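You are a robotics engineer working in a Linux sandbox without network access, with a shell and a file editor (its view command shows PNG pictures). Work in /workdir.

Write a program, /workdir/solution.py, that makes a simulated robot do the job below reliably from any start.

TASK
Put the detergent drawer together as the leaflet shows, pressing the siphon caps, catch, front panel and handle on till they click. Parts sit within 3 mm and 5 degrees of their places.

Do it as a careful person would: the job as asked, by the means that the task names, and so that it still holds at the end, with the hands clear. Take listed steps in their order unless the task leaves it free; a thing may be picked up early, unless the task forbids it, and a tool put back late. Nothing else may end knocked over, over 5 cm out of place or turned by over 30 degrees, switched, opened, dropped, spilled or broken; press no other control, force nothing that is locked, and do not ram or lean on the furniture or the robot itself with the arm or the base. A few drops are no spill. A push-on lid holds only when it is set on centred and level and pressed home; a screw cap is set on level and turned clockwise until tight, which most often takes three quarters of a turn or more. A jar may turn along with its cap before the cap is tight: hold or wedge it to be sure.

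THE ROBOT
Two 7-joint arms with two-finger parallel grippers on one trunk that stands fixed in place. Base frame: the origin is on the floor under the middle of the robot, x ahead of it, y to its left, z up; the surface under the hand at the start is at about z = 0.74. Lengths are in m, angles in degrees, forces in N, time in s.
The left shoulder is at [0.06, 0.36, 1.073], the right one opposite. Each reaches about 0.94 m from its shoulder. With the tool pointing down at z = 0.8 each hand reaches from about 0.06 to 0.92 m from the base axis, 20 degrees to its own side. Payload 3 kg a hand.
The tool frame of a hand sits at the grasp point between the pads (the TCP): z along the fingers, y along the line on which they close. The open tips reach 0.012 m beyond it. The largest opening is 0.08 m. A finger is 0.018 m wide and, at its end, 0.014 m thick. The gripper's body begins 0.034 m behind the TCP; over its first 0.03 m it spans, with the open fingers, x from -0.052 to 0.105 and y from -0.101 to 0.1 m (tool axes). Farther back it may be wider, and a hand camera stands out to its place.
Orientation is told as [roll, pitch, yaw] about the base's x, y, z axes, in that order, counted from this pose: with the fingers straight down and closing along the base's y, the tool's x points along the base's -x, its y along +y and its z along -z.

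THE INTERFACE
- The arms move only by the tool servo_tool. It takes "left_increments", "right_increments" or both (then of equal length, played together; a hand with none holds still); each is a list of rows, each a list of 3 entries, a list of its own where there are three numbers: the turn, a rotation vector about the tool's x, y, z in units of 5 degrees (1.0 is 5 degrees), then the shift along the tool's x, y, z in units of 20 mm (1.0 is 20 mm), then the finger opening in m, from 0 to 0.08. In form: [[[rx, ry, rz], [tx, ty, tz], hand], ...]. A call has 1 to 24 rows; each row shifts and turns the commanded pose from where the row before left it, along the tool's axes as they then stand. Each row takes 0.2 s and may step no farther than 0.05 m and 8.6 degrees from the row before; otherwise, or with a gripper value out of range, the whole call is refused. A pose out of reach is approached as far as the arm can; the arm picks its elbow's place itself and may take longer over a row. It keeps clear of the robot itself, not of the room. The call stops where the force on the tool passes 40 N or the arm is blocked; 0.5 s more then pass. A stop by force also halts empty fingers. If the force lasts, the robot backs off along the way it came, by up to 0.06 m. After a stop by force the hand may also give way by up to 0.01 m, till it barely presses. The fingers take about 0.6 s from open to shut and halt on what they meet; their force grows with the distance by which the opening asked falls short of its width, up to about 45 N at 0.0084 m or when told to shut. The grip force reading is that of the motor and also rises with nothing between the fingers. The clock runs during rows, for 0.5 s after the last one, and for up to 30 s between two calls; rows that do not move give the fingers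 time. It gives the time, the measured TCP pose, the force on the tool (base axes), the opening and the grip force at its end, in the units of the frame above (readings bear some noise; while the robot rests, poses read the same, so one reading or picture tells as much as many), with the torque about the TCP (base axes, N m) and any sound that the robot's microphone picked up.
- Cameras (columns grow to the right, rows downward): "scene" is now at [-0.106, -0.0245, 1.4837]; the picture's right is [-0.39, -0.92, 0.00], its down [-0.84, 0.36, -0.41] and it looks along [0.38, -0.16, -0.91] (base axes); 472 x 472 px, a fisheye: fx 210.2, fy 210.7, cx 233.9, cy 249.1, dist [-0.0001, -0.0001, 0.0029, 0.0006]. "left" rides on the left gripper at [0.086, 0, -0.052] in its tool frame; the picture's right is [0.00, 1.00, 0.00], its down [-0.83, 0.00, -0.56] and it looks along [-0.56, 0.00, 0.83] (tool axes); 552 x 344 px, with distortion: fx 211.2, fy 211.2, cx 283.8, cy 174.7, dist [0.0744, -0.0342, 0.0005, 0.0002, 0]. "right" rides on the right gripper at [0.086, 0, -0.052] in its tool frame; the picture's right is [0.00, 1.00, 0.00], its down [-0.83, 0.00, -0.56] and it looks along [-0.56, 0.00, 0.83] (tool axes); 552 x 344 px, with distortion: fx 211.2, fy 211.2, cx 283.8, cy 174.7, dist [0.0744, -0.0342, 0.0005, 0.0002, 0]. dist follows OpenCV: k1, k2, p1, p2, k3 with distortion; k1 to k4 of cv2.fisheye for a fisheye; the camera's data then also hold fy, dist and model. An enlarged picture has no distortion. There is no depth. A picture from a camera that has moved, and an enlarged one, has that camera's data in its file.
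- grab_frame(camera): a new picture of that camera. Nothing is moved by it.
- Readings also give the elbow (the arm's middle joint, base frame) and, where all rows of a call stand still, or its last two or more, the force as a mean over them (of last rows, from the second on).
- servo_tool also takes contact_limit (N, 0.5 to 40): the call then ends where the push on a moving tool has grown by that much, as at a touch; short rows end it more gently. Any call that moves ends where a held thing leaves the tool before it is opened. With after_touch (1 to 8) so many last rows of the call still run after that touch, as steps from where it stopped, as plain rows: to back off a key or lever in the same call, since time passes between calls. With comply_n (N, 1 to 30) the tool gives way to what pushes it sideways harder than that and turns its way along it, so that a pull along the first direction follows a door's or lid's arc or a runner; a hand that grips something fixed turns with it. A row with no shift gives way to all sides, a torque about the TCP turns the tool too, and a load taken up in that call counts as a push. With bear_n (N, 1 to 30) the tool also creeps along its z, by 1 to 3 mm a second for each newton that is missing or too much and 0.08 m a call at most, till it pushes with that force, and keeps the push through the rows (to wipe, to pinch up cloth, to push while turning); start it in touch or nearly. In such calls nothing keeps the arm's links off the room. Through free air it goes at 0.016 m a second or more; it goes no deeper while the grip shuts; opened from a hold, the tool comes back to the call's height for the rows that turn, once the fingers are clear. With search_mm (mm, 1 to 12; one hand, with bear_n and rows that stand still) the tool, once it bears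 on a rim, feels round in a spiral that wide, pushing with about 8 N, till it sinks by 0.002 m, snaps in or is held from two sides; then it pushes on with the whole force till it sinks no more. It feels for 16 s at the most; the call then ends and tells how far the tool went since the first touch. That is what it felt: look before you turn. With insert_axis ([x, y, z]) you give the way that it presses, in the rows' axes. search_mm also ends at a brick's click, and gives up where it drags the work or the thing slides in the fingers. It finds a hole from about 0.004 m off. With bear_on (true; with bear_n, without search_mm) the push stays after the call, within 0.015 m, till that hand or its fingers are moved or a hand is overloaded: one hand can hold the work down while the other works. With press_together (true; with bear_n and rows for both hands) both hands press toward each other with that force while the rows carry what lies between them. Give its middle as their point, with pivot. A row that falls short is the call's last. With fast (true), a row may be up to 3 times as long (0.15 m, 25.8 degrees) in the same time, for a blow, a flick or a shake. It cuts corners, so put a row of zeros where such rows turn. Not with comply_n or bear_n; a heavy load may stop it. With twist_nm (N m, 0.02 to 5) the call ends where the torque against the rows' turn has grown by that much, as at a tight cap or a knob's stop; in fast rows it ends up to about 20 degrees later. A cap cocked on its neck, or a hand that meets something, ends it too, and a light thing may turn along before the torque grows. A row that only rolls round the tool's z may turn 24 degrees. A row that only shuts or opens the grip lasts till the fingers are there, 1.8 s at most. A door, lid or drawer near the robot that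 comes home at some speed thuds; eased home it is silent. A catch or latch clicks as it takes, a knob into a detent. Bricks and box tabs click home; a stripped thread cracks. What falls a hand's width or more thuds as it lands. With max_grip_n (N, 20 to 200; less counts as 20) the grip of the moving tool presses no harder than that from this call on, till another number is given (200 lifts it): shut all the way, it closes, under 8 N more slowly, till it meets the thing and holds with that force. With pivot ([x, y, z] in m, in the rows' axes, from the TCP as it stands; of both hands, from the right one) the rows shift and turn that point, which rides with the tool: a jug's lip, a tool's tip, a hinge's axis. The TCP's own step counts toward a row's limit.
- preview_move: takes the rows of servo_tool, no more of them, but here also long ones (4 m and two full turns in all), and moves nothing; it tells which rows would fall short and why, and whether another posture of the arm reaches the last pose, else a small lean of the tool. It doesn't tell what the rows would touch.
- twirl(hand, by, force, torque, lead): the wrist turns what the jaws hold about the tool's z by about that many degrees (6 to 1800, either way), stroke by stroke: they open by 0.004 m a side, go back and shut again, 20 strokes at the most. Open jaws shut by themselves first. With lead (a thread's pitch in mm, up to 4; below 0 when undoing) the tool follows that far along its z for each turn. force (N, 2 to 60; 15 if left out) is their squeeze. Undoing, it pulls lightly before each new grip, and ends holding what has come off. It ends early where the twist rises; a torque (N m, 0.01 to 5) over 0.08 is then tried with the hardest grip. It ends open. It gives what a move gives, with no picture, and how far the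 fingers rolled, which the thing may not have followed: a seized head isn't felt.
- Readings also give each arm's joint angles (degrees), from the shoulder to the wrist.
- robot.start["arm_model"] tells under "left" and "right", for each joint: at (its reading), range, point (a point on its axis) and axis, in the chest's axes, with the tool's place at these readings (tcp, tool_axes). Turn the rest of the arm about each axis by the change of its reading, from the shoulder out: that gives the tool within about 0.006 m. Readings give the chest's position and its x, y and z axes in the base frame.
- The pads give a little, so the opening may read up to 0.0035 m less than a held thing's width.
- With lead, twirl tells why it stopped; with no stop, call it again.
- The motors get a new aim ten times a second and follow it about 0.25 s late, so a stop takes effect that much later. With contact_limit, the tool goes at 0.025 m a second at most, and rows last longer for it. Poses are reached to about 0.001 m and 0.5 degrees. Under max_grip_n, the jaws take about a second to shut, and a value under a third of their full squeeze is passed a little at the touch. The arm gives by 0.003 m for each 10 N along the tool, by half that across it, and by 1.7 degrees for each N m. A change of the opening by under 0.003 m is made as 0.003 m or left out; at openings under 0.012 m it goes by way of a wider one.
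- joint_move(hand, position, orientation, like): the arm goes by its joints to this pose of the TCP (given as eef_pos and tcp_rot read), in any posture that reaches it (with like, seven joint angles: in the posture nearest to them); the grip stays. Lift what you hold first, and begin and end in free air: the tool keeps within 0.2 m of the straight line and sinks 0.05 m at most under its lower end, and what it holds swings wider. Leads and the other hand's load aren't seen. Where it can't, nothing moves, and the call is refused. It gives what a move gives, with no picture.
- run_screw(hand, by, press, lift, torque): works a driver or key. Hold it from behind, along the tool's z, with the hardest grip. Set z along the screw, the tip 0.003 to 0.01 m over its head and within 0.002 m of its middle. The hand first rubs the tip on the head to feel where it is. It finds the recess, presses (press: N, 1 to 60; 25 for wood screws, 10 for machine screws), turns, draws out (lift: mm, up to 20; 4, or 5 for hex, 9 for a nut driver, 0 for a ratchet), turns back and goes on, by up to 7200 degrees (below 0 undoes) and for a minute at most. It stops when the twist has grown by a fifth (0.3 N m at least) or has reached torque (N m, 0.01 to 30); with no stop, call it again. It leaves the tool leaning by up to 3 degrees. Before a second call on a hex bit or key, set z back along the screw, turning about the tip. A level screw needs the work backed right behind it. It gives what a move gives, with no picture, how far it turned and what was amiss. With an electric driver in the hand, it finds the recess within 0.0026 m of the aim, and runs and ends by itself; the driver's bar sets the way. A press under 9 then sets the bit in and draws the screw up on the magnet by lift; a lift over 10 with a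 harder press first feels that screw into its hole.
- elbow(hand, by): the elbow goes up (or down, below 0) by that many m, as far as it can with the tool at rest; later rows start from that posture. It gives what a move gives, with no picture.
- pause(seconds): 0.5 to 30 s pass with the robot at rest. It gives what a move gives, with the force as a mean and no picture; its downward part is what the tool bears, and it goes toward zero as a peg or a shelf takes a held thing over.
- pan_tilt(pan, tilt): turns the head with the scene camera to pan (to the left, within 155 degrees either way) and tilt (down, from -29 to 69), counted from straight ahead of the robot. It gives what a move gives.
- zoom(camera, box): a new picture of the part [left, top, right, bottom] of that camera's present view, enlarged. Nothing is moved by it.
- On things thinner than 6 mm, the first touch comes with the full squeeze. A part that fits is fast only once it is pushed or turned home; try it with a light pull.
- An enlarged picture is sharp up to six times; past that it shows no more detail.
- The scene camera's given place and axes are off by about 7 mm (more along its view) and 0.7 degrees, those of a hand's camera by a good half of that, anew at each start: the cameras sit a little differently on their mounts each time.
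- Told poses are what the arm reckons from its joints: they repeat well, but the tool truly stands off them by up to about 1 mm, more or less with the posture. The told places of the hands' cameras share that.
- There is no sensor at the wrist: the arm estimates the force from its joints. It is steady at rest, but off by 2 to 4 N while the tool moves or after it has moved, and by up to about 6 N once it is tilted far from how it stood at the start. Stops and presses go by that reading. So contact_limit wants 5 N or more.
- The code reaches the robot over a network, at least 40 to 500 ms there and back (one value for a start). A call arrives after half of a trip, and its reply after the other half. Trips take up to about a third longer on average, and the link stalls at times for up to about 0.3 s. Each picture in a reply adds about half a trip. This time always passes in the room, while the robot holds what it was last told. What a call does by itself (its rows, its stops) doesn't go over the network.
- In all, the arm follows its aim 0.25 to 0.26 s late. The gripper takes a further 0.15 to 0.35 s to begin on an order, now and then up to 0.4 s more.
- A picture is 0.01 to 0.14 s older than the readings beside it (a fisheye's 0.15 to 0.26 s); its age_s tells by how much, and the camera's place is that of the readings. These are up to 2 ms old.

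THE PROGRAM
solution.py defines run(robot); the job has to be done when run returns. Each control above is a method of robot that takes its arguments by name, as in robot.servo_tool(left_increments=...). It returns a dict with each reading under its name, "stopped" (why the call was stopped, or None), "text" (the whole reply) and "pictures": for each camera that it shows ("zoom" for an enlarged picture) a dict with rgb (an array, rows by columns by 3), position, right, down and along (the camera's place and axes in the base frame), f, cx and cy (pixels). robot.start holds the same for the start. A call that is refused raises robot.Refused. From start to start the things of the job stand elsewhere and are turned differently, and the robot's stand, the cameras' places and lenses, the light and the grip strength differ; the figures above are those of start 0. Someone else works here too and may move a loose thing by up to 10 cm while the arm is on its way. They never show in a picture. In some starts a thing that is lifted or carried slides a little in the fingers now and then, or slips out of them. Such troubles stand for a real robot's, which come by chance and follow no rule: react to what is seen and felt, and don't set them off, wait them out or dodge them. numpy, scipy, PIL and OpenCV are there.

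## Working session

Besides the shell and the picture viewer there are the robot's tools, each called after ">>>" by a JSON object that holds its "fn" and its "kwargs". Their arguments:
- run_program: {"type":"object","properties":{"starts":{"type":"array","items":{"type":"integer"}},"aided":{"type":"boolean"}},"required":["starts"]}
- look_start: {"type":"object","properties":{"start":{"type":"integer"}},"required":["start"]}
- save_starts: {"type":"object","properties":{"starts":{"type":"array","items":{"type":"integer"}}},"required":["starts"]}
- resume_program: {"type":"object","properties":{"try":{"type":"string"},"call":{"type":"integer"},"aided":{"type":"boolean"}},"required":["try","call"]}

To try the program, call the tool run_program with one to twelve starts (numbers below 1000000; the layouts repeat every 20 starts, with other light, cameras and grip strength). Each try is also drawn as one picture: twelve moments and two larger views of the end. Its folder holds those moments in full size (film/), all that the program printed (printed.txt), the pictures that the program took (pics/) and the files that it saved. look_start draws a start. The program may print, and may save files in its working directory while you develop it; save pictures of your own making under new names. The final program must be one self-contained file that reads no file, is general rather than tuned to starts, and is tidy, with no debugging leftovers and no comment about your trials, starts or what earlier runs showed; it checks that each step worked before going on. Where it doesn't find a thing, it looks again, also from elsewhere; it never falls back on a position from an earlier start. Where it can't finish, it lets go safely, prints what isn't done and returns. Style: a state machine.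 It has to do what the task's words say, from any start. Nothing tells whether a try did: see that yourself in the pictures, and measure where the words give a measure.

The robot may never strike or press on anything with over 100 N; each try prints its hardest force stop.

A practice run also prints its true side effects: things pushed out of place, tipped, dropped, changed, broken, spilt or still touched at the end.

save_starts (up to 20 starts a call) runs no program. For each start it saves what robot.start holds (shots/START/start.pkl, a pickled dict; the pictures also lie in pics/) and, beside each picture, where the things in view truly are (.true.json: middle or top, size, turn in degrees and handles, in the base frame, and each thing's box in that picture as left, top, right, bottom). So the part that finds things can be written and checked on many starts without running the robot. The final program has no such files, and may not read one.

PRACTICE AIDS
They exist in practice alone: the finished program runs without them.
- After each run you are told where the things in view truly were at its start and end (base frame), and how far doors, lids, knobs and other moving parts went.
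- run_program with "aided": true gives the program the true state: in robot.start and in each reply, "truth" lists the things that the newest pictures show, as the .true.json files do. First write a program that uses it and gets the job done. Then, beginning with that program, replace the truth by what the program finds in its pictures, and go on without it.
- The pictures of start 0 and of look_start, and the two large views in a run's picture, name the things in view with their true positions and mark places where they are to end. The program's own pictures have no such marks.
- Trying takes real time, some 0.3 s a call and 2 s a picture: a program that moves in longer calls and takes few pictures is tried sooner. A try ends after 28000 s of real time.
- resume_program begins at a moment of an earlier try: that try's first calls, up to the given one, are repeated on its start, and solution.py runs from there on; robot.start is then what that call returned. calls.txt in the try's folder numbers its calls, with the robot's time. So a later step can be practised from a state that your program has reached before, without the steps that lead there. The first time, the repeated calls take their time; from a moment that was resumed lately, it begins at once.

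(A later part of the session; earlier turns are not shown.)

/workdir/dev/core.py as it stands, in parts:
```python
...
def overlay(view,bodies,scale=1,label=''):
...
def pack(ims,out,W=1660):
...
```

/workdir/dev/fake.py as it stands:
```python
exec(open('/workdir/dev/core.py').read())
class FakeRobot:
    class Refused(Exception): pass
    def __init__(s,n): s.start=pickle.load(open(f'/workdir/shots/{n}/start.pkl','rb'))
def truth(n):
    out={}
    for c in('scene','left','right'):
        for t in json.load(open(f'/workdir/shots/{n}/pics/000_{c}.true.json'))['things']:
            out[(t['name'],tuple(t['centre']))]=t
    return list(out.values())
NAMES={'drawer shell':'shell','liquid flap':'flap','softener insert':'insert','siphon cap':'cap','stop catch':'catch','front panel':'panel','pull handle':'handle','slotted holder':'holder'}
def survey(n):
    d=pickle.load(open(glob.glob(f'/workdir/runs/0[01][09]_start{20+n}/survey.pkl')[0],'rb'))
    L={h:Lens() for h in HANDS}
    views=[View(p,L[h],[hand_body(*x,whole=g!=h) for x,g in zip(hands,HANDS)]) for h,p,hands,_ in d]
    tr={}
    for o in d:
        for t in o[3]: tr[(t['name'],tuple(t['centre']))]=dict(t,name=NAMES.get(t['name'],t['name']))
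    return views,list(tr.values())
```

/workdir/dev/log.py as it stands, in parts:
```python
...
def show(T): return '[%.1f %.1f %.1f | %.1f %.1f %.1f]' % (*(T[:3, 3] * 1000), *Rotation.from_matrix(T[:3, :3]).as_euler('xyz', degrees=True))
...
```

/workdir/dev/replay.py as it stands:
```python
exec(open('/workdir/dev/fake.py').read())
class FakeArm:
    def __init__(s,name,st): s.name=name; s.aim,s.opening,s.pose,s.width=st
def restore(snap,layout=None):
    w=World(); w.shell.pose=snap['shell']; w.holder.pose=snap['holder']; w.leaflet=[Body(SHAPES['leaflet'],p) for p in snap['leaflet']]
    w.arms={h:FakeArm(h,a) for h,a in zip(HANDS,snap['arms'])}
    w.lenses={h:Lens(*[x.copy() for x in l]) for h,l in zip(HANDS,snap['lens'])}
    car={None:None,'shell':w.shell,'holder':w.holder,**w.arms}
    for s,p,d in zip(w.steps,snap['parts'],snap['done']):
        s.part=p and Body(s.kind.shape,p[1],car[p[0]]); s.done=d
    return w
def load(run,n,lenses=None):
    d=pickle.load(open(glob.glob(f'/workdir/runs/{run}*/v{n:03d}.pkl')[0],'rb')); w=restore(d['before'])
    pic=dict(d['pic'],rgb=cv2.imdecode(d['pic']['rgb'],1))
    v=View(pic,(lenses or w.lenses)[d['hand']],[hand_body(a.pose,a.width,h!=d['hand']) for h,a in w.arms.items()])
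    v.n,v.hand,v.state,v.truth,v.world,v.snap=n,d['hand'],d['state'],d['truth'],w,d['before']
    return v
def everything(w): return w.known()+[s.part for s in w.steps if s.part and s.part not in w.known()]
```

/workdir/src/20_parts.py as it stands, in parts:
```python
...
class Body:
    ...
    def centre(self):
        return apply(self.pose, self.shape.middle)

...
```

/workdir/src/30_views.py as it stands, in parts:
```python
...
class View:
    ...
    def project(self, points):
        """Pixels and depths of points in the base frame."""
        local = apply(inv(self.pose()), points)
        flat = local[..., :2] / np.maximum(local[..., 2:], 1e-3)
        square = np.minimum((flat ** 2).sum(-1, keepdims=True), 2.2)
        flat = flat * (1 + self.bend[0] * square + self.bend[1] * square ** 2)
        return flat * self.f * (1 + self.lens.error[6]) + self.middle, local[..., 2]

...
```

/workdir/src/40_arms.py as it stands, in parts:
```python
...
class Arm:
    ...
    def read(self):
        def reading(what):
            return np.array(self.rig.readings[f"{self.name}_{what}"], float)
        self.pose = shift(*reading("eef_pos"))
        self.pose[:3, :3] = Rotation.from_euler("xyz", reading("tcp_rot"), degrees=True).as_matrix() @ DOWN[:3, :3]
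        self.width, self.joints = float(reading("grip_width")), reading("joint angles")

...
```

>>> {"fn": "run_program", "kwargs": {"starts": [60,64,65,67,68,69,70,71,72,73], "aided": true}}

```text
start 60: the program ran to its end; ended at 241 s after 96 calls; force stops 0; side effects: none; picture: runs/016_start60/film.png
truly, at the start (base frame, m): drawer shell middle [0.64, -0.073, 0.765], turned -86.0 degrees; long divider middle [0.522, 0.232, 0.781], turned 15.0 degrees; short divider middle [0.483, 0.162, 0.781], turned -75.0 degrees; liquid flap middle [0.454, 0.274, 0.781], turned -75.0 degrees; softener insert middle [0.727, -0.229, 0.77], turned -70.0 degrees; siphon cap middle [0.471, -0.191, 0.749], turned 49.0 degrees; siphon cap middle [0.521, -0.213, 0.756], turned -60.0 degrees; stop catch middle [0.429, -0.325, 0.755], turned -90.0 degrees; front panel middle [0.578, 0.246, 0.788], turned -75.0 degrees; pull handle middle [0.78, -0.409, 0.754], turned -4.0 degrees; slotted holder middle [0.522, 0.232, 0.757], turned -75.0 degrees
truly, at the end (base frame, m): drawer shell middle [0.641, -0.074, 0.765], turned -86.0 degrees; long divider middle [0.646, -0.086, 0.775], turned 94.0 degrees; short divider middle [0.484, 0.163, 0.781], turned -76.0 degrees; liquid flap middle [0.643, -0.042, 0.775], turned -86.0 degrees; softener insert middle [0.727, -0.229, 0.77], turned -70.0 degrees; siphon cap middle [0.471, -0.191, 0.749], turned 49.0 degrees; siphon cap middle [0.521, -0.213, 0.756], turned -60.0 degrees; stop catch middle [0.429, -0.325, 0.755], turned -90.0 degrees; front panel middle [0.579, 0.247, 0.788], turned -76.0 degrees; pull handle middle [0.78, -0.409, 0.754], turned -4.0 degrees; slotted holder middle [0.523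, 0.232, 0.757], turned -76.0 degrees
Not done: short divider, cap, cap, insert, catch, panel, handle

start 64: the program ran to its end; ended at 467 s after 241 calls; force stops 0; side effects: none; picture: runs/016_start64/film.png
truly, at the start (base frame, m): drawer shell middle [0.617, -0.076, 0.765], turned 180.0 degrees; long divider middle [0.718, 0.196, 0.781], turned -17.0 degrees; short divider middle [0.648, 0.157, 0.781], turned -107.0 degrees; liquid flap middle [0.682, 0.267, 0.781], turned -107.0 degrees; softener insert middle [0.792, -0.286, 0.77], turned 58.0 degrees; siphon cap middle [0.646, -0.283, 0.749], turned 55.0 degrees; siphon cap middle [0.703, -0.27, 0.756], turned -95.0 degrees; stop catch middle [0.625, -0.41, 0.755], turned -87.0 degrees; front panel middle [0.774, 0.179, 0.788], turned -107.0 degrees; pull handle middle [0.663, -0.467, 0.754], turned -1.0 degrees; slotted holder middle [0.718, 0.196, 0.757], turned -107.0 degrees
truly, at the end (base frame, m): drawer shell middle [0.618, -0.075, 0.765], turned 179.0 degrees; long divider middle [0.606, -0.079, 0.775], turned -1.0 degrees; short divider middle [0.573, -0.078, 0.775], turned 179.0 degrees; liquid flap middle [0.651, -0.079, 0.775], turned 179.0 degrees; softener insert middle [0.573, -0.024, 0.774], turned 179.0 degrees; siphon cap middle [0.572, -0.148, 0.764], turned -112.0 degrees; siphon cap middle [0.573, -0.024, 0.764], turned 80.0 degrees; stop catch middle [0.652, -0.187, 0.79], turned -1.0 degrees; front panel middle [0.619, 0.039, 0.78], turned 179.0 degrees; pull handle middle [0.619, 0.05, 0.804], turned 179.0 degrees
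The drawer is put together.

start 65: the program ran to its end; ended at 260 s after 114 calls; force stops 0; side effects: none; picture: runs/016_start65/film.png
truly, at the start (base frame, m): drawer shell middle [0.528, -0.147, 0.765], turned -123.0 degrees; long divider middle [0.549, 0.148, 0.781], turned -19.0 degrees; short divider middle [0.478, 0.112, 0.781], turned -109.0 degrees; liquid flap middle [0.516, 0.221, 0.781], turned -109.0 degrees; softener insert middle [0.612, -0.352, 0.77], turned -172.0 degrees; siphon cap middle [0.498, -0.354, 0.749], turned -168.0 degrees; siphon cap middle [0.492, -0.426, 0.756], turned -83.0 degrees; stop catch middle [0.404, -0.347, 0.748], turned -75.0 degrees; front panel middle [0.605, 0.129, 0.788], turned -109.0 degrees; pull handle middle [0.62, -0.512, 0.754], turned -29.0 degrees; slotted holder middle [0.549, 0.148, 0.757], turned -109.0 degrees
truly, at the end (base frame, m): drawer shell middle [0.528, -0.146, 0.765], turned -123.0 degrees; long divider middle [0.525, -0.158, 0.775], turned -123.0 degrees; short divider middle [0.487, 0.135, 0.781], turned -109.0 degrees; liquid flap middle [0.549, -0.121, 0.775], turned -123.0 degrees; softener insert middle [0.612, -0.352, 0.77], turned -172.0 degrees; siphon cap middle [0.498, -0.354, 0.749], turned -168.0 degrees; siphon cap middle [0.492, -0.426, 0.756], turned -83.0 degrees; stop catch middle [0.404, -0.347, 0.748], turned -75.0 degrees; front panel middle [0.605, 0.129, 0.788], turned -109.0 degrees; pull handle middle [0.62, -0.512, 0.754], turned -29.0 degrees
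Not done: short divider, cap, cap, insert, catch, panel, handle

start 67: the program ran to its end; ended at 494 s after 266 calls; force stops 0; side effects: none; picture: runs/016_start67/film.png
truly, at the start (base frame, m): drawer shell middle [0.661, -0.039, 0.765], turned 7.0 degrees; long divider middle [0.691, 0.302, 0.781], turned -6.0 degrees; short divider middle [0.63, 0.251, 0.781], turned -96.0 degrees; liquid flap middle [0.642, 0.365, 0.781], turned -96.0 degrees; softener insert middle [0.844, -0.339, 0.77], turned 5.0 degrees; siphon cap middle [0.487, -0.037, 0.749], turned -85.0 degrees; siphon cap middle [0.538, -0.241, 0.756], turned -92.0 degrees; stop catch middle [0.552, -0.304, 0.755], turned -79.0 degrees; front panel middle [0.749, 0.296, 0.788], turned -96.0 degrees; pull handle middle [0.729, -0.273, 0.754], turned -111.0 degrees; slotted holder middle [0.691, 0.302, 0.757], turned -96.0 degrees
truly, at the end (base frame, m): drawer shell middle [0.663, -0.042, 0.765], turned 9.0 degrees; long divider middle [0.675, -0.037, 0.775], turned -171.0 degrees; short divider middle [0.708, -0.032, 0.775], turned 9.0 degrees; liquid flap middle [0.63, -0.044, 0.775], turned 8.0 degrees; softener insert middle [0.716, -0.086, 0.774], turned 8.0 degrees; siphon cap middle [0.697, 0.038, 0.764], turned 133.0 degrees; stop catch middle [0.612, 0.064, 0.79], turned 9.0 degrees; front panel middle [0.68, -0.155, 0.78], turned 8.0 degrees; pull handle middle [0.682, -0.166, 0.804], turned 9.0 degrees
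The drawer is put together.

start 68: the program ran to its end; ended at 595 s after 302 calls; force stops 0; side effects: none; picture: runs/016_start68/film.png
truly, at the start (base frame, m): drawer shell middle [0.683, -0.242, 0.765], turned -9.0 degrees; long divider middle [0.617, 0.163, 0.781], turned -16.0 degrees; short divider middle [0.549, 0.123, 0.781], turned -106.0 degrees; liquid flap middle [0.58, 0.234, 0.781], turned -106.0 degrees; softener insert middle [0.509, -0.084, 0.77], turned 16.0 degrees; siphon cap middle [0.543, -0.237, 0.749], turned -166.0 degrees; siphon cap middle [0.492, -0.248, 0.756], turned -117.0 degrees; stop catch middle [0.465, -0.408, 0.748], turned -13.0 degrees; front panel middle [0.674, 0.147, 0.788], turned -106.0 degrees; pull handle middle [0.631, -0.45, 0.754], turned 98.0 degrees; slotted holder middle [0.617, 0.163, 0.757], turned -106.0 degrees
truly, at the end (base frame, m): drawer shell middle [0.683, -0.241, 0.765], turned -9.0 degrees; long divider middle [0.695, -0.239, 0.775], turned -9.0 degrees; liquid flap middle [0.65, -0.232, 0.775], turned 171.0 degrees; softener insert middle [0.72, -0.298, 0.774], turned -9.0 degrees; siphon cap middle [0.739, -0.175, 0.764], turned 114.0 degrees; siphon cap middle [0.72, -0.298, 0.764], turned 119.0 degrees; stop catch middle [0.666, -0.125, 0.79], turned -9.0 degrees; front panel middle [0.657, -0.402, 0.761], turned -21.0 degrees; pull handle middle [0.626, -0.459, 0.754], turned 104.0 degrees
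Not done: panel, handle

start 69: the program ran to its end; ended at 512 s after 220 calls; force stops 0; side effects: none; picture: runs/016_start69/film.png
truly, at the start (base frame, m): drawer shell middle [0.672, -0.108, 0.765], turned -82.0 degrees; long divider middle [0.747, 0.155, 0.781], turned -10.0 degrees; short divider middle [0.683, 0.108, 0.781], turned -100.0 degrees; liquid flap middle [0.702, 0.221, 0.781], turned -100.0 degrees; softener insert middle [0.766, -0.296, 0.77], turned -108.0 degrees; siphon cap middle [0.567, -0.288, 0.749], turned 117.0 degrees; siphon cap middle [0.619, -0.384, 0.749], turned 7.0 degrees; stop catch middle [0.664, -0.497, 0.748], turned 142.0 degrees; front panel middle [0.805, 0.146, 0.788], turned -100.0 degrees; pull handle middle [0.733, -0.474, 0.754], turned 79.0 degrees; slotted holder middle [0.747, 0.155, 0.757], turned -100.0 degrees
truly, at the end (base frame, m): drawer shell middle [0.672, -0.108, 0.765], turned -82.0 degrees; long divider middle [0.677, -0.12, 0.775], turned 98.0 degrees; short divider middle [0.681, -0.152, 0.775], turned -82.0 degrees; liquid flap middle [0.67, -0.075, 0.775], turned -82.0 degrees; softener insert middle [0.628, -0.159, 0.774], turned 97.0 degrees; siphon cap middle [0.751, -0.143, 0.764], turned 11.0 degrees; siphon cap middle [0.628, -0.159, 0.764], turned -170.0 degrees; stop catch middle [0.664, -0.497, 0.748], turned 142.0 degrees; front panel middle [0.804, 0.146, 0.788], turned -100.0 degrees; pull handle middle [0.733, -0.474, 0.754], turned 79.0 degrees
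Not done: catch, panel, handle

start 70: the program ran to its end; ended at 462 s after 268 calls; force stops 0; side effects: none; picture: runs/016_start70/film.png
truly, at the start (base frame, m): drawer shell middle [0.69, -0.063, 0.765], turned -124.0 degrees; long divider middle [0.615, 0.232, 0.781], turned 20.0 degrees; short divider middle [0.583, 0.16, 0.781], turned -70.0 degrees; liquid flap middle [0.544, 0.268, 0.781], turned -70.0 degrees; softener insert middle [0.731, -0.25, 0.77], turned 84.0 degrees; siphon cap middle [0.617, -0.268, 0.749], turned 70.0 degrees; siphon cap middle [0.547, -0.308, 0.756], turned -121.0 degrees; stop catch middle [0.662, -0.382, 0.755], turned -63.0 degrees; front panel middle [0.67, 0.252, 0.788], turned -70.0 degrees; pull handle middle [0.714, -0.418, 0.754], turned -88.0 degrees; slotted holder middle [0.615, 0.232, 0.757], turned -70.0 degrees
truly, at the end (base frame, m): drawer shell middle [0.695, -0.061, 0.765], turned -124.0 degrees; long divider middle [0.692, -0.073, 0.775], turned 56.0 degrees; short divider middle [0.673, -0.102, 0.775], turned 55.0 degrees; liquid flap middle [0.717, -0.036, 0.775], turned 56.0 degrees; softener insert middle [0.629, -0.07, 0.774], turned -124.0 degrees; siphon cap middle [0.731, -0.14, 0.764], turned 0.0 degrees; stop catch middle [0.808, -0.095, 0.79], turned 56.0 degrees; front panel middle [0.556, 0.031, 0.753], turned -126.0 degrees; pull handle middle [0.714, -0.418, 0.754], turned -88.0 degrees; slotted holder middle [0.615, 0.232, 0.757], turned -70.0 degrees
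Not done: panel, handle

start 71: the program ran to its end; ended at 251 s after 116 calls; force stops 0; side effects: none; picture: runs/016_start71/film.png
truly, at the start (base frame, m): drawer shell middle [0.745, -0.098, 0.765], turned 65.0 degrees; long divider middle [0.747, 0.168, 0.781], turned -6.0 degrees; short divider middle [0.686, 0.116, 0.781], turned -96.0 degrees; liquid flap middle [0.698, 0.231, 0.781], turned -96.0 degrees; softener insert middle [0.74, -0.274, 0.77], turned -96.0 degrees; siphon cap middle [0.523, -0.258, 0.756], turned -59.0 degrees; siphon cap middle [0.551, -0.2, 0.756], turned -97.0 degrees; stop catch middle [0.509, -0.353, 0.755], turned -84.0 degrees; front panel middle [0.805, 0.162, 0.788], turned -96.0 degrees; pull handle middle [0.756, -0.429, 0.754], turned 12.0 degrees; slotted holder middle [0.747, 0.168, 0.757], turned -96.0 degrees
truly, at the end (base frame, m): drawer shell middle [0.62, -0.08, 0.765], turned -25.0 degrees; long divider middle [0.633, -0.081, 0.775], turned -25.0 degrees; short divider middle [0.685, 0.116, 0.781], turned -96.0 degrees; liquid flap middle [0.592, -0.063, 0.775], turned -25.0 degrees; softener insert middle [0.74, -0.274, 0.77], turned -96.0 degrees; siphon cap middle [0.523, -0.258, 0.756], turned -59.0 degrees; siphon cap middle [0.551, -0.2, 0.756], turned -97.0 degrees; stop catch middle [0.509, -0.353, 0.755], turned -84.0 degrees; front panel middle [0.804, 0.162, 0.788], turned -96.0 degrees; pull handle middle [0.756, -0.429, 0.754], turned 12.0 degrees
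Not done: short divider, cap, cap, insert, catch, panel, handle

start 72: the program ran to its end; ended at 156 s after 55 calls; force stops 0; side effects: none; picture: runs/016_start72/film.png
truly, at the start (base frame, m): drawer shell middle [0.567, -0.011, 0.765], turned 106.0 degrees; long divider middle [0.651, 0.261, 0.781], turned 15.0 degrees; short divider middle [0.612, 0.192, 0.781], turned -75.0 degrees; liquid flap middle [0.583, 0.303, 0.781], turned -75.0 degrees; softener insert middle [0.652, -0.202, 0.77], turned 43.0 degrees; siphon cap middle [0.423, -0.172, 0.749], turned 149.0 degrees; siphon cap middle [0.553, -0.237, 0.749], turned -130.0 degrees; stop catch middle [0.444, -0.226, 0.755], turned -56.0 degrees; front panel middle [0.707, 0.276, 0.788], turned -75.0 degrees; pull handle middle [0.757, -0.379, 0.754], turned -114.0 degrees; slotted holder middle [0.651, 0.261, 0.757], turned -75.0 degrees
truly, at the end (base frame, m): drawer shell middle [0.567, -0.011, 0.765], turned 106.0 degrees; long divider middle [0.615, 0.254, 0.775], turned 11.0 degrees; short divider middle [0.612, 0.192, 0.781], turned -75.0 degrees; liquid flap middle [0.582, 0.303, 0.781], turned -75.0 degrees; softener insert middle [0.652, -0.202, 0.77], turned 43.0 degrees; siphon cap middle [0.423, -0.172, 0.749], turned 149.0 degrees; siphon cap middle [0.553, -0.237, 0.749], turned -130.0 degrees; stop catch middle [0.444, -0.226, 0.755], turned -56.0 degrees; front panel middle [0.707, 0.276, 0.788], turned -75.0 degrees; pull handle middle [0.757, -0.379, 0.754], turned -114.0 degrees
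Not done: long divider, flap, short divider, cap, cap, insert, catch, panel, handle

start 73: the program ran to its end; ended at 452 s after 243 calls; force stops 0; side effects: none; picture: runs/016_start73/film.png
truly, at the start (base frame, m): drawer shell middle [0.551, -0.048, 0.765], turned -171.0 degrees; long divider middle [0.463, 0.226, 0.781], turned 0.0 degrees; short divider middle [0.408, 0.169, 0.781], turned -90.0 degrees; liquid flap middle [0.409, 0.284, 0.781], turned -90.0 degrees; softener insert middle [0.373, -0.064, 0.77], turned 177.0 degrees; siphon cap middle [0.575, -0.211, 0.756], turned -114.0 degrees; siphon cap middle [0.533, -0.331, 0.756], turned -66.0 degrees; stop catch middle [0.4, -0.32, 0.748], turned 28.0 degrees; front panel middle [0.522, 0.226, 0.788], turned -90.0 degrees; pull handle middle [0.602, -0.32, 0.754], turned -73.0 degrees; slotted holder middle [0.463, 0.226, 0.757], turned -90.0 degrees
truly, at the end (base frame, m): drawer shell middle [0.551, -0.046, 0.765], turned -171.0 degrees; long divider middle [0.539, -0.05, 0.775], turned 9.0 degrees; short divider middle [0.507, -0.056, 0.775], turned 10.0 degrees; liquid flap middle [0.584, -0.043, 0.775], turned 9.0 degrees; softener insert middle [0.498, -0.003, 0.774], turned -171.0 degrees; siphon cap middle [0.518, -0.125, 0.764], turned 82.0 degrees; siphon cap middle [0.498, -0.003, 0.764], turned -26.0 degrees; stop catch middle [0.603, -0.15, 0.79], turned 9.0 degrees; front panel middle [0.532, 0.067, 0.78], turned -171.0 degrees; pull handle middle [0.531, 0.078, 0.804], turned -171.0 degrees; slotted holder middle [0.463, 0.226, 0.757], turned -90.0 degrees
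The drawer is put together.
```

```bash
cd /workdir; python3 dev/summ.py 016 | cut -c1-700
```

```text
016_start60 END t241 calls 96 views 31 cpu 48 real 274 
    | long c0: SURVEY(c0) Lok | flap c39:Lok | short c61:p<L>aglc DROPPED(c70)  SURVEY(c70)  GIVEUP(c94) 
016_start64 END t467 calls 241 views 56 cpu 23 real 470 
    | long c0: SURVEY(c0) Lok | flap c41:Lok | short c61:Lok | cap c82:p<R>ap<R>ap<R>aglcDRokRok | insert c147:Rok | catch c165:Rok | panel c188:p<L>aglcAIoU* | handle c215:Rok | None c238:p FIN(c238) 
016_start65 END t260 calls 114 views 35 cpu 58 real 290 
    | long c0: SURVEY(c0) Rok | flap c53:Lok | short c75:p<R>aglc DROPPED(c84)  SURVEY(c84)  GIVEUP(c111) 
016_start67 END t494 calls 266 views 62 cpu 25 real 519 
    | long c0: SURVEY(c0) Lok | flap c42:Lok | short c62:Lok | cap c83:p<L>aglcDp<L>aglcDLokRok | insert c152:Rok | catch c173:Rok | panel c196:p<L>aglcAIcAIcAIoU* | handle c242:Rok | None c263:p FIN(c263) 
016_start68 END t595 calls 302 views 78 cpu 26 real 588 
    | long c0: SURVEY(c0) Rok | flap c39:Rok | short c60:Rok | cap c81:p<R>aglcDp<R>aglcDp<R>aRokRok | insert c156:Rok | catch c179:p<R>aglcDRok | panel c215:p<R>aglcAIcAIcAIcAIcAIcAIcAIcAIcAI GIVEUP(c299) [thud]
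016_start69 END t512 calls 220 views 57 cpu 32 real 484 
    | long c0: SURVEY(c0) Lok | flap c42:Lok | short c62:Rok | cap c85:p<R>aglcDRokp<R>aglcDp<R>aglcD DROPPED(c143)  SURVEY(c143) Rok | insert c174:Rok | catch c199:p<R>ap<R>ap<R>ap<R>ap<R>ap<R>ap<R>ap<R>ap<R>a GIVEUP(c218) 
016_start70 END t462 calls 268 views 76 cpu 24 real 498 
    | long c0: SURVEY(c0) Lok | flap c41:Lok | short c61:Lok | cap c83:p<R>aglcDRokRok | insert c141:p<R>aglcAIcAIok | catch c169:Rok | panel c192:p<L>aglcAIcAIcAIcAIcAIcAIcAIcAIcAI GIVEUP(c266) 
016_start71 END t251 calls 116 views 33 cpu 46 real 283 
    | long c0: SURVEY(c0) Lok | flap c43:p<R>ag SLIDE(c50) Lok | short c77:p<L>agl DROPPED(c83)  SURVEY(c83)  GIVEUP(c113) 
016_start72 END t156 calls 55 views 21 cpu 47 real 169 
    | long c0: SURVEY(c0) p<L>aglc DROPPED(c29)  SURVEY(c29)  GIVEUP(c53) 
016_start73 END t452 calls 243 views 57 cpu 24 real 480 
    | long c0: SURVEY(c0) Lok | flap c40:Lok | short c59:p<L>aglcAIcAIok | cap c87:RokRok | insert c133:Lok | catch c155:p<R>aglcDRok | panel c192:p<L>aglcAIoU* | handle c218:Rok | None c240:p FIN(c240) 
```

```bash
cd /workdir && for s in 60 65 71 72 69; do echo "== $s"; grep -B7 -m1 '^DROPPED' runs/016_start$s/log.txt | cut -c1-170; done; sed -n '66,70p' runs/016_start60/calls.txt | cut -c1-200
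```

```text
== 60
    fit holder [19] 0.83 [0.1 0.5 0.0 | 0.0 0.0 -0.1]
    fit short divider [19] 0.62 [0.1 -0.1 -0.0 | 0.2 -0.1 -0.1]
GRASP short divider c63 t141 v19
    c66 l servo {'contact_limit': 8} z70.6 F [-0.9  0.2  1.4] w15.2 
LIFT short divider c67 t148 v19
CARRY short divider c68 t150 v19
    c70 l servo {} z171.4 F [-1.3  0.4 -0.4] w0.0 stopped in row 4 : the held thing left the tool; the commanded pose is now the measured one
DROPPED short divider c70 t155 v19
== 65
    fit holder [23] 0.60 [0.3 -1.4 -0.3 | -0.0 0.0 -0.2]
    fit short divider [23] 0.75 [-0.1 0.4 -0.0 | 0.4 -0.0 0.3]
GRASP short divider c78 t167 v23
    c81 r servo {'contact_limit': 8} z69.8 F [ 1.  -0.1 -1. ] w15.4 
LIFT short divider c82 t173 v23
CARRY short divider c83 t175 v23
    c84 r servo {} z169.7 F [-0.3 -1.5  0. ] w0.0 stopped in row 4 : the held thing left the tool; the commanded pose is now the measured one
DROPPED short divider c84 t176 v23
== 71
APPROACH short divider c77 t156 v20
    fit holder [21] 0.84 [-0.3 -0.7 -0.0 | 0.0 0.0 -0.0]
    fit short divider [21] 0.76 [0.4 0.2 0.0 | 0.3 -0.0 -0.2]
GRASP short divider c79 t160 v21
    c81 l servo {'contact_limit': 8} z70.0 F [-0.4 -0.1  0.6] w15.0 
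LIFT short divider c82 t166 v21
    c83 l servo {} z110.5 F [-0.6  0.9 -0.7] w0.0 stopped in row 6 : the held thing left the tool; the commanded pose is now the measured one
DROPPED short divider c83 t167 v21
== 72
    fit holder [9] 0.79 [-0.1 -0.1 -0.0 | -0.0 -0.0 0.0]
    fit long divider [9] 0.75 [1.2 -0.5 0.1 | 0.1 0.0 0.1]
GRASP long divider c21 t57 v9
    c24 l servo {'contact_limit': 8} z70.7 F [ 1.8 -0.1  1.2] w15.1 
LIFT long divider c25 t63 v9
CARRY long divider c26 t65 v9
    c29 l servo {} z170.4 F [ 0.1 -0.5 -0.2] w0.0 stopped in row 6 : the held thing left the tool; the commanded pose is now the measured one
DROPPED long divider c29 t73 v9
== 69
LIFT cap c136 t325 v33
CARRY cap c137 t328 v33
SET_DOWN cap c139 t336 v33
    fit cap [34] 0.66 [-0.0 0.2 0.3 | 0.2 0.2 0.0]
    fit cap [34] 0.67 [-0.0 0.3 0.2 | 1.3 0.2 0.0]
    c142 r servo {} z56.1 F [-0.5  1.7 -0.4] w0.0 stopped in row 1 : the held thing left the tool; the commanded pose is now the measured one
    c143 r servo {'contact_limit': 6} z48.8 F [-2.1 -0.6  1. ] w0.0 stopped in row 5 : 
DROPPED cap c143 t341 v34
66 146.9 s servo_tool
67 148.5 s servo_tool
68 150.5 s servo_tool
69 153.9 s servo_tool
70 155.4 s servo_tool
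```

```bash
cd /workdir && awk '/^PLAN panel/,0' runs/016_start68/log.txt | cut -c1-150 | grep -v -E '^(CARRY|ALIGN|INSERT)' | head -50; echo; awk '/^PLAN panel/,0' runs/016_start70/log.txt | cut -c1-150 | grep -E 'in hand|part at|servo' | head -24
```

```text
PLAN panel c215 t462 v50
    move right panel seat pick [671.2 148.2 803.0 | -179.6 7.6 -105.8] cost 1.5
APPROACH panel c215 t462 v50
    fit holder [51] 0.75 [1.3 0.1 -0.3 | 0.0 -0.0 0.2]
    fit panel [51] 0.78 [-0.6 -0.8 0.1 | -0.2 0.2 -0.1]
GRASP panel c219 t473 v51
    c221 r servo {'contact_limit': 8} z63.0 F [-0.6 -0.8  0.3] w18.9 
LIFT panel c222 t480 v51
    fit shell [52] 0.48 [-1.7 1.2 0.1 | 0.0 -0.0 0.1]
    fit shell [54] 0.70 [0.2 0.1 -0.0 | 0.0 0.1 -0.0]
    fit panel [53, 54] 0.55 [0.4 0.2 0.7 | -0.2 -0.1 0.1]
    fit panel [53, 54] 0.55 [0.4 0.2 0.7 | -0.2 -0.1 0.1]
    in hand [0.6 -0.4 -0.8 | -0.4 -0.1 -0.0] shell [682.8 -236.4 740.2 | 0.0 -0.0 -8.6]
    home 1 [-0.5 -0.1 -0.1 | 0.2 -0.1 -0.0]
    c231 r servo {'contact_limit': 8} z102.7 F [-1.  -0.5  0. ] w6.4 stopped in row 13 : 
    part at [-0.7 0.5 56.3 | 0.2 0.2 0.0]
    fit shell [55] 0.46 [-0.0 0.1 0.1 | -0.0 0.0 0.0]
    fit shell [57] 0.69 [0.1 -0.0 -0.0 | -0.0 0.1 -0.0]
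    fit panel [56, 57] 0.55 [-0.3 0.0 -0.0 | 0.2 -0.0 -0.1]
    fit panel [56, 57] 0.55 [-0.3 0.0 -0.0 | 0.2 -0.0 -0.0]
    in hand [0.4 -0.2 -0.9 | -0.3 -0.1 -0.0] shell [682.8 -236.3 740.2 | -0.0 0.0 -8.6]
    home 1 [0.4 0.3 0.6 | -0.1 -0.2 0.2]
    c239 r servo {'contact_limit': 8} z102.9 F [-0.2  0.  -0.4] w6.4 stopped in row 13 : 
    part at [-1.2 0.0 55.0 | -0.2 0.2 -0.1]
    fit shell [58] 0.46 [-0.1 -0.2 -0.0 | -0.0 -0.0 -0.0]
    fit shell [60] 0.70 [0.2 0.2 0.2 | -0.0 0.1 0.0]
    fit panel [59, 60] 0.54 [-0.1 -0.4 -0.2 | 0.0 -0.1 -0.1]
    fit panel [59, 60] 0.54 [-0.1 -0.4 -0.2 | -0.0 -0.1 -0.1]
    in hand [0.4 0.2 -0.7 | -0.3 -0.1 0.0] shell [682.7 -236.6 740.0 | -0.0 0.0 -8.6]
    home 2 [0.4 -0.4 -0.0 | 0.2 0.2 -0.0]
    c248 r servo {'contact_limit': 8} z102.8 F [-0.2 -0.5  1.5] w6.4 stopped in row 13 : 
    part at [0.6 0.9 55.0 | 0.1 -0.1 0.0]
    fit shell [61] 0.49 [0.1 0.3 0.0 | -0.0 -0.0 0.0]
    fit shell [63] 0.71 [0.2 0.2 0.1 | -0.0 0.1 -0.0]
    fit panel [62, 63] 0.56 [-0.3 0.5 0.2 | 0.2 -0.0 -0.0]
    fit panel [62, 63] 0.56 [-0.3 0.5 0.2 | 0.2 -0.0 -0.0]
    in hand [0.3 -0.0 -0.8 | -0.1 -0.2 -0.0] shell [682.8 -236.3 740.1 | -0.0 0.0 -8.6]
    home 1 [-0.2 0.1 0.5 | 0.4 0.1 0.0]
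    c256 r servo {'contact_limit': 8} z102.8 F [ 0.5 -0.2  0.2] w6.4 stopped in row 12 : 
    part at [-1.3 0.0 55.5 | 0.3 -0.0 -0.1]
    fit shell [64] 0.51 [0.1 -0.1 0.0 | -0.0 -0.0 -0.0]
    fit shell [66] 0.71 [0.1 0.3 0.0 | -0.0 0.1 -0.0]
    fit panel [65, 66] 0.56 [-0.0 -0.2 -0.0 | 0.0 0.1 -0.0]
    fit panel [65, 66] 0.56 [-0.0 -0.2 -0.0 | 0.0 0.1 -0.0]
    in hand [0.4 0.3 -0.8 | -0.2 -0.3 0.0] shell [682.9 -236.5 740.1 | -0.0 0.0 -8.6]
    home 3 [-0.5 0.3 0.4 | 0.2 -0.1 0.0]
    c266 r servo {'contact_limit': 8} z102.7 F [-0.1 -1.9  0.1] w6.4 stopped in row 13 : 
    part at [-0.1 -0.1 55.6 | 0.3 0.1 -0.1]
    fit shell [67] 0.46 [-0.0 0.2 0.0 | -0.0 -0.0 0.0]
    fit shell [69] 0.69 [0.1 0.0 0.1 | 0.0 0.1 -0.0]

    c197 l servo {'contact_limit': 8} z63.3 F [0.  0.  1.3] w18.5 
    in hand [1.7 0.2 -0.3 | 0.5 0.4 -0.2] shell [700.4 -64.4 741.0 | 0.0 0.0 -124.0]
    c207 l servo {'contact_limit': 8} z103.1 F [ 0.  -0.1 -0.1] w6.5 stopped in row 13 : 
    part at [-0.0 0.6 55.9 | -0.2 0.0 -0.0]
    in hand [1.9 0.7 -0.2 | 0.4 0.5 -0.3] shell [701.0 -64.7 741.0 | 0.0 -0.0 -124.0]
    c214 l servo {'contact_limit': 8} z102.9 F [-0.1  0.8  0.9] w6.5 stopped in row 13 : 
    part at [0.0 0.5 55.8 | -0.0 0.1 0.2]
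    in hand [1.7 0.5 -0.1 | 0.4 0.5 -0.3] shell [700.8 -64.7 741.0 | 0.0 -0.0 -124.0]
    c221 l servo {'contact_limit': 8} z103.0 F [0.  0.1 0.4] w6.5 stopped in row 14 : 
    part at [1.0 1.4 56.5 | -0.1 0.1 0.2]
    in hand [1.6 0.8 -0.4 | 0.4 0.5 -0.2] shell [701.0 -64.8 741.0 | 0.0 -0.0 -124.0]
    c228 l servo {'contact_limit': 8} z103.1 F [ 0.4  0.5 -0.1] w6.5 stopped in row 13 : 
    part at [-0.6 -0.0 56.0 | -0.0 0.1 0.1]
    in hand [1.5 0.7 -0.4 | 0.4 0.5 -0.3] shell [701.0 -64.9 741.1 | 0.0 -0.0 -124.0]
    c235 l servo {'contact_limit': 8} z102.9 F [0.6 0.5 1.5] w6.5 stopped in row 12 : 
    part at [1.8 1.0 56.0 | 0.2 -0.1 -0.2]
    in hand [2.3 0.3 -0.0 | 0.4 0.7 -0.3] shell [701.2 -64.8 741.2 | 0.0 -0.0 -124.0]
    c244 l servo {'contact_limit': 8} z102.9 F [0.  1.9 1.8] w6.5 stopped in row 13 : 
    part at [-1.0 1.0 56.1 | 0.2 0.0 0.4]
    in hand [1.9 0.3 -0.4 | 0.2 0.8 -0.2] shell [701.0 -64.7 741.1 | 0.0 0.0 -124.0]
    c251 l servo {'contact_limit': 8} z103.0 F [0.6 1.  0.7] w6.5 stopped in row 14 : 
    part at [2.1 1.0 55.7 | 0.3 0.1 0.3]
    in hand [2.2 0.6 -0.3 | 0.2 0.8 -0.2] shell [701.3 -64.8 741.0 | 0.0 -0.0 -124.0]
    c258 l servo {'contact_limit': 8} z103.0 F [0.  0.3 0.9] w6.5 stopped in row 13 : 
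```

```bash
cd /workdir
awk '/^PLAN catch/,0' runs/016_start69/log.txt | cut -c1-150 | head -22;  awk '/^PLAN cap c82/,/^GRASP/' runs/016_start64/log.txt | cut -c1-150 | grep -v fit; cat > /tmp/a.py <<'E'
exec(open('/workdir/dev/replay.py').read())
ims=[]
for run,ns in (('016_start72',(10,12,14)),('016_start65',(24,26,28))):
    for n in ns:
        v=load(run,n); px,_=v.project(v.world.holder.centre()[None]); x,y=px[0].astype(int)
        im=cv2.getRectSubPix(v.rgb,(220,170),(float(x),float(y))); ims.append(cv2.resize(im,None,fx=2.5,fy=2.5,interpolation=cv2.INTER_CUBIC))
    print([t for t in v.truth if 'divider' in t['name']])
pack(ims,'/tmp/o.png')
E
python3 /tmp/a.py
```

```text
PLAN catch c199 t464 v48
    move right catch [616.6 -434.0 748.0 | 90.0 0.0 -155.0] pick [669.6 -494.7 754.3 | -180.0 0.0 -125.0] cost -0.6
APPROACH catch c199 t464 v48
    fit catch [49] 0.63 [-0.1 -0.0 0.1 | 0.0 2.3 -0.0]
    fit catch [49] 0.66 [-0.7 -0.0 0.1 | -0.0 2.4 0.0]
    fit catch [49] 0.44 [-0.3 0.0 0.8 | -0.0 -2.5 0.0]
    fit catch [49] 0.39 [0.8 -1.1 -0.0 | 0.0 0.0 1.5]
    fit catch [49] 0.63 [2.5 -0.0 1.5 | 0.0 -2.6 0.0]
PLAN catch c201 t468 v49
    move right catch [610.0 -418.6 740.7 | 5.0 0.0 0.0] pick [657.7 -507.5 757.4 | -180.0 30.0 -127.6] cost 6.9
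APPROACH catch c201 t468 v49
    fit catch [50] 0.67 [0.4 -0.0 -0.9 | -0.0 -2.0 0.0]
    fit catch [50] 0.72 [0.7 0.0 0.3 | 0.0 -2.1 -0.0]
    fit catch [50] 0.46 [0.2 0.0 -0.0 | -0.0 2.3 -0.0]
    fit catch [50] 0.44 [0.2 0.0 -0.3 | 0.0 -1.7 0.0]
    fit catch [50] 0.67 [-0.3 -0.0 -0.9 | -0.0 0.5 0.0]
PLAN catch c203 t472 v50
    move right catch [616.0 -434.3 748.0 | 90.0 0.0 -157.1] pick [669.5 -491.7 754.3 | -180.0 -0.0 -127.1] cost -0.6
APPROACH catch c203 t472 v50
    fit catch [51] 0.61 [-0.2 -0.0 0.2 | 0.0 2.1 -0.0]
    fit catch [51] 0.62 [-0.5 -0.0 0.0 | -0.0 2.0 0.0]
    fit catch [51] 0.45 [-0.4 0.0 0.6 | -0.0 -2.5 0.0]
PLAN cap c82 t157 v23
    move right cap [610.0 -300.0 740.0 | 0.0 0.0 0.0] pick [637.1 -296.1 757.5 | -180.0 32.5 -125.0] cost 5.4
APPROACH cap c82 t157 v23
PLAN cap c84 t160 v24
    move right cap [595.8 -291.7 748.0 | 85.0 0.0 59.9] pick [682.9 -331.4 754.7 | -180.0 -2.5 149.9] cost -0.9
APPROACH cap c84 t160 v24
PLAN cap c89 t172 v25
    move right cap [610.0 -300.0 740.0 | 0.0 0.0 0.0] pick [690.6 -375.1 757.5 | -180.0 32.5 0.6] cost 5.5
APPROACH cap c89 t172 v25
GRASP cap c92 t181 v26
[{'name': 'long divider', 'centre': [0.615, 0.254, 0.775], 'size': [0.013, 0.213, 0.062], 'yaw': 11.0, 'tilt': 42, 'foot_top_z': [0.748, 0.802]}, {'name': 'short divider', 'centre': [0.612, 0.192, 0.781], 'size': [0.062, 0.003, 0.062], 'yaw': -75.0, 'tilt': 0, 'foot_top_z': [0.75, 0.812]}]
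[{'name': 'long divider', 'centre': [0.525, -0.158, 0.775], 'size': [0.013, 0.213, 0.062], 'yaw': -123.0, 'tilt': 0, 'foot_top_z': [0.744, 0.806]}, {'name': 'short divider', 'centre': [0.487, 0.135, 0.781], 'size': [0.062, 0.003, 0.062], 'yaw': -109.0, 'tilt': 0, 'foot_top_z': [0.75, 0.812]}]
```

View /tmp/o.png

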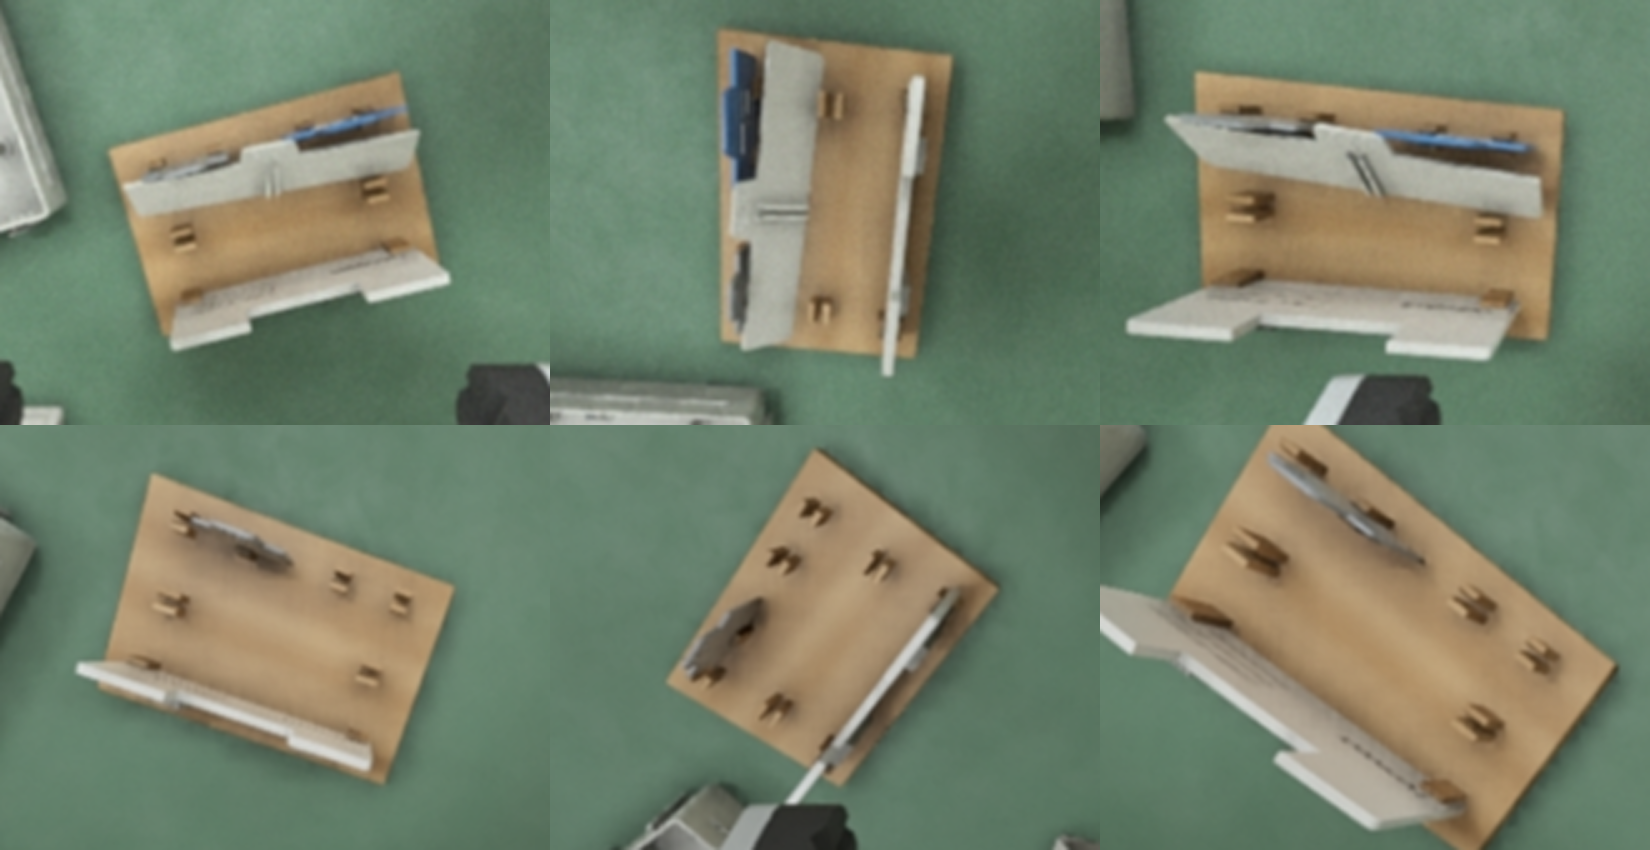

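```bash
cd /workdir && cat > /tmp/a.py <<'E'
exec(open('/workdir/dev/replay.py').read())
ims=[]
for n in (49,50):
    v=load('016_start69',n); nxt=load('016_start69',n+1)
    for w in (v.world,nxt.world):
        p=w.steps[6].part; px,_=v.project(p.centre()[None]); x,y=px[0].astype(int); S=5
        im=overlay(v,[p],S,show(p.pose)); ims.append(im[(y-40)*S:(y+40)*S,(x-40)*S:(x+40)*S]); print(show(p.pose))
print([t for t in v.truth if 'catch' in t['name']])
pack(ims,'/tmp/o.png')
E
python3 /tmp/a.py
```

```text
[657.0 -512.7 748.0 | 90.00 0.00 145.00]
[672.2 -488.7 748.0 | 89.99 -0.00 -37.60]
[672.2 -488.7 748.0 | 89.99 -0.00 -37.60]
[656.3 -509.2 748.0 | 90.01 0.00 142.89]
[{'name': 'stop catch', 'centre': [0.664, -0.497, 0.748], 'size': [0.028, 0.016, 0.031], 'yaw': 142.0, 'tilt': 90, 'foot_top_z': [0.74, 0.756]}]
```

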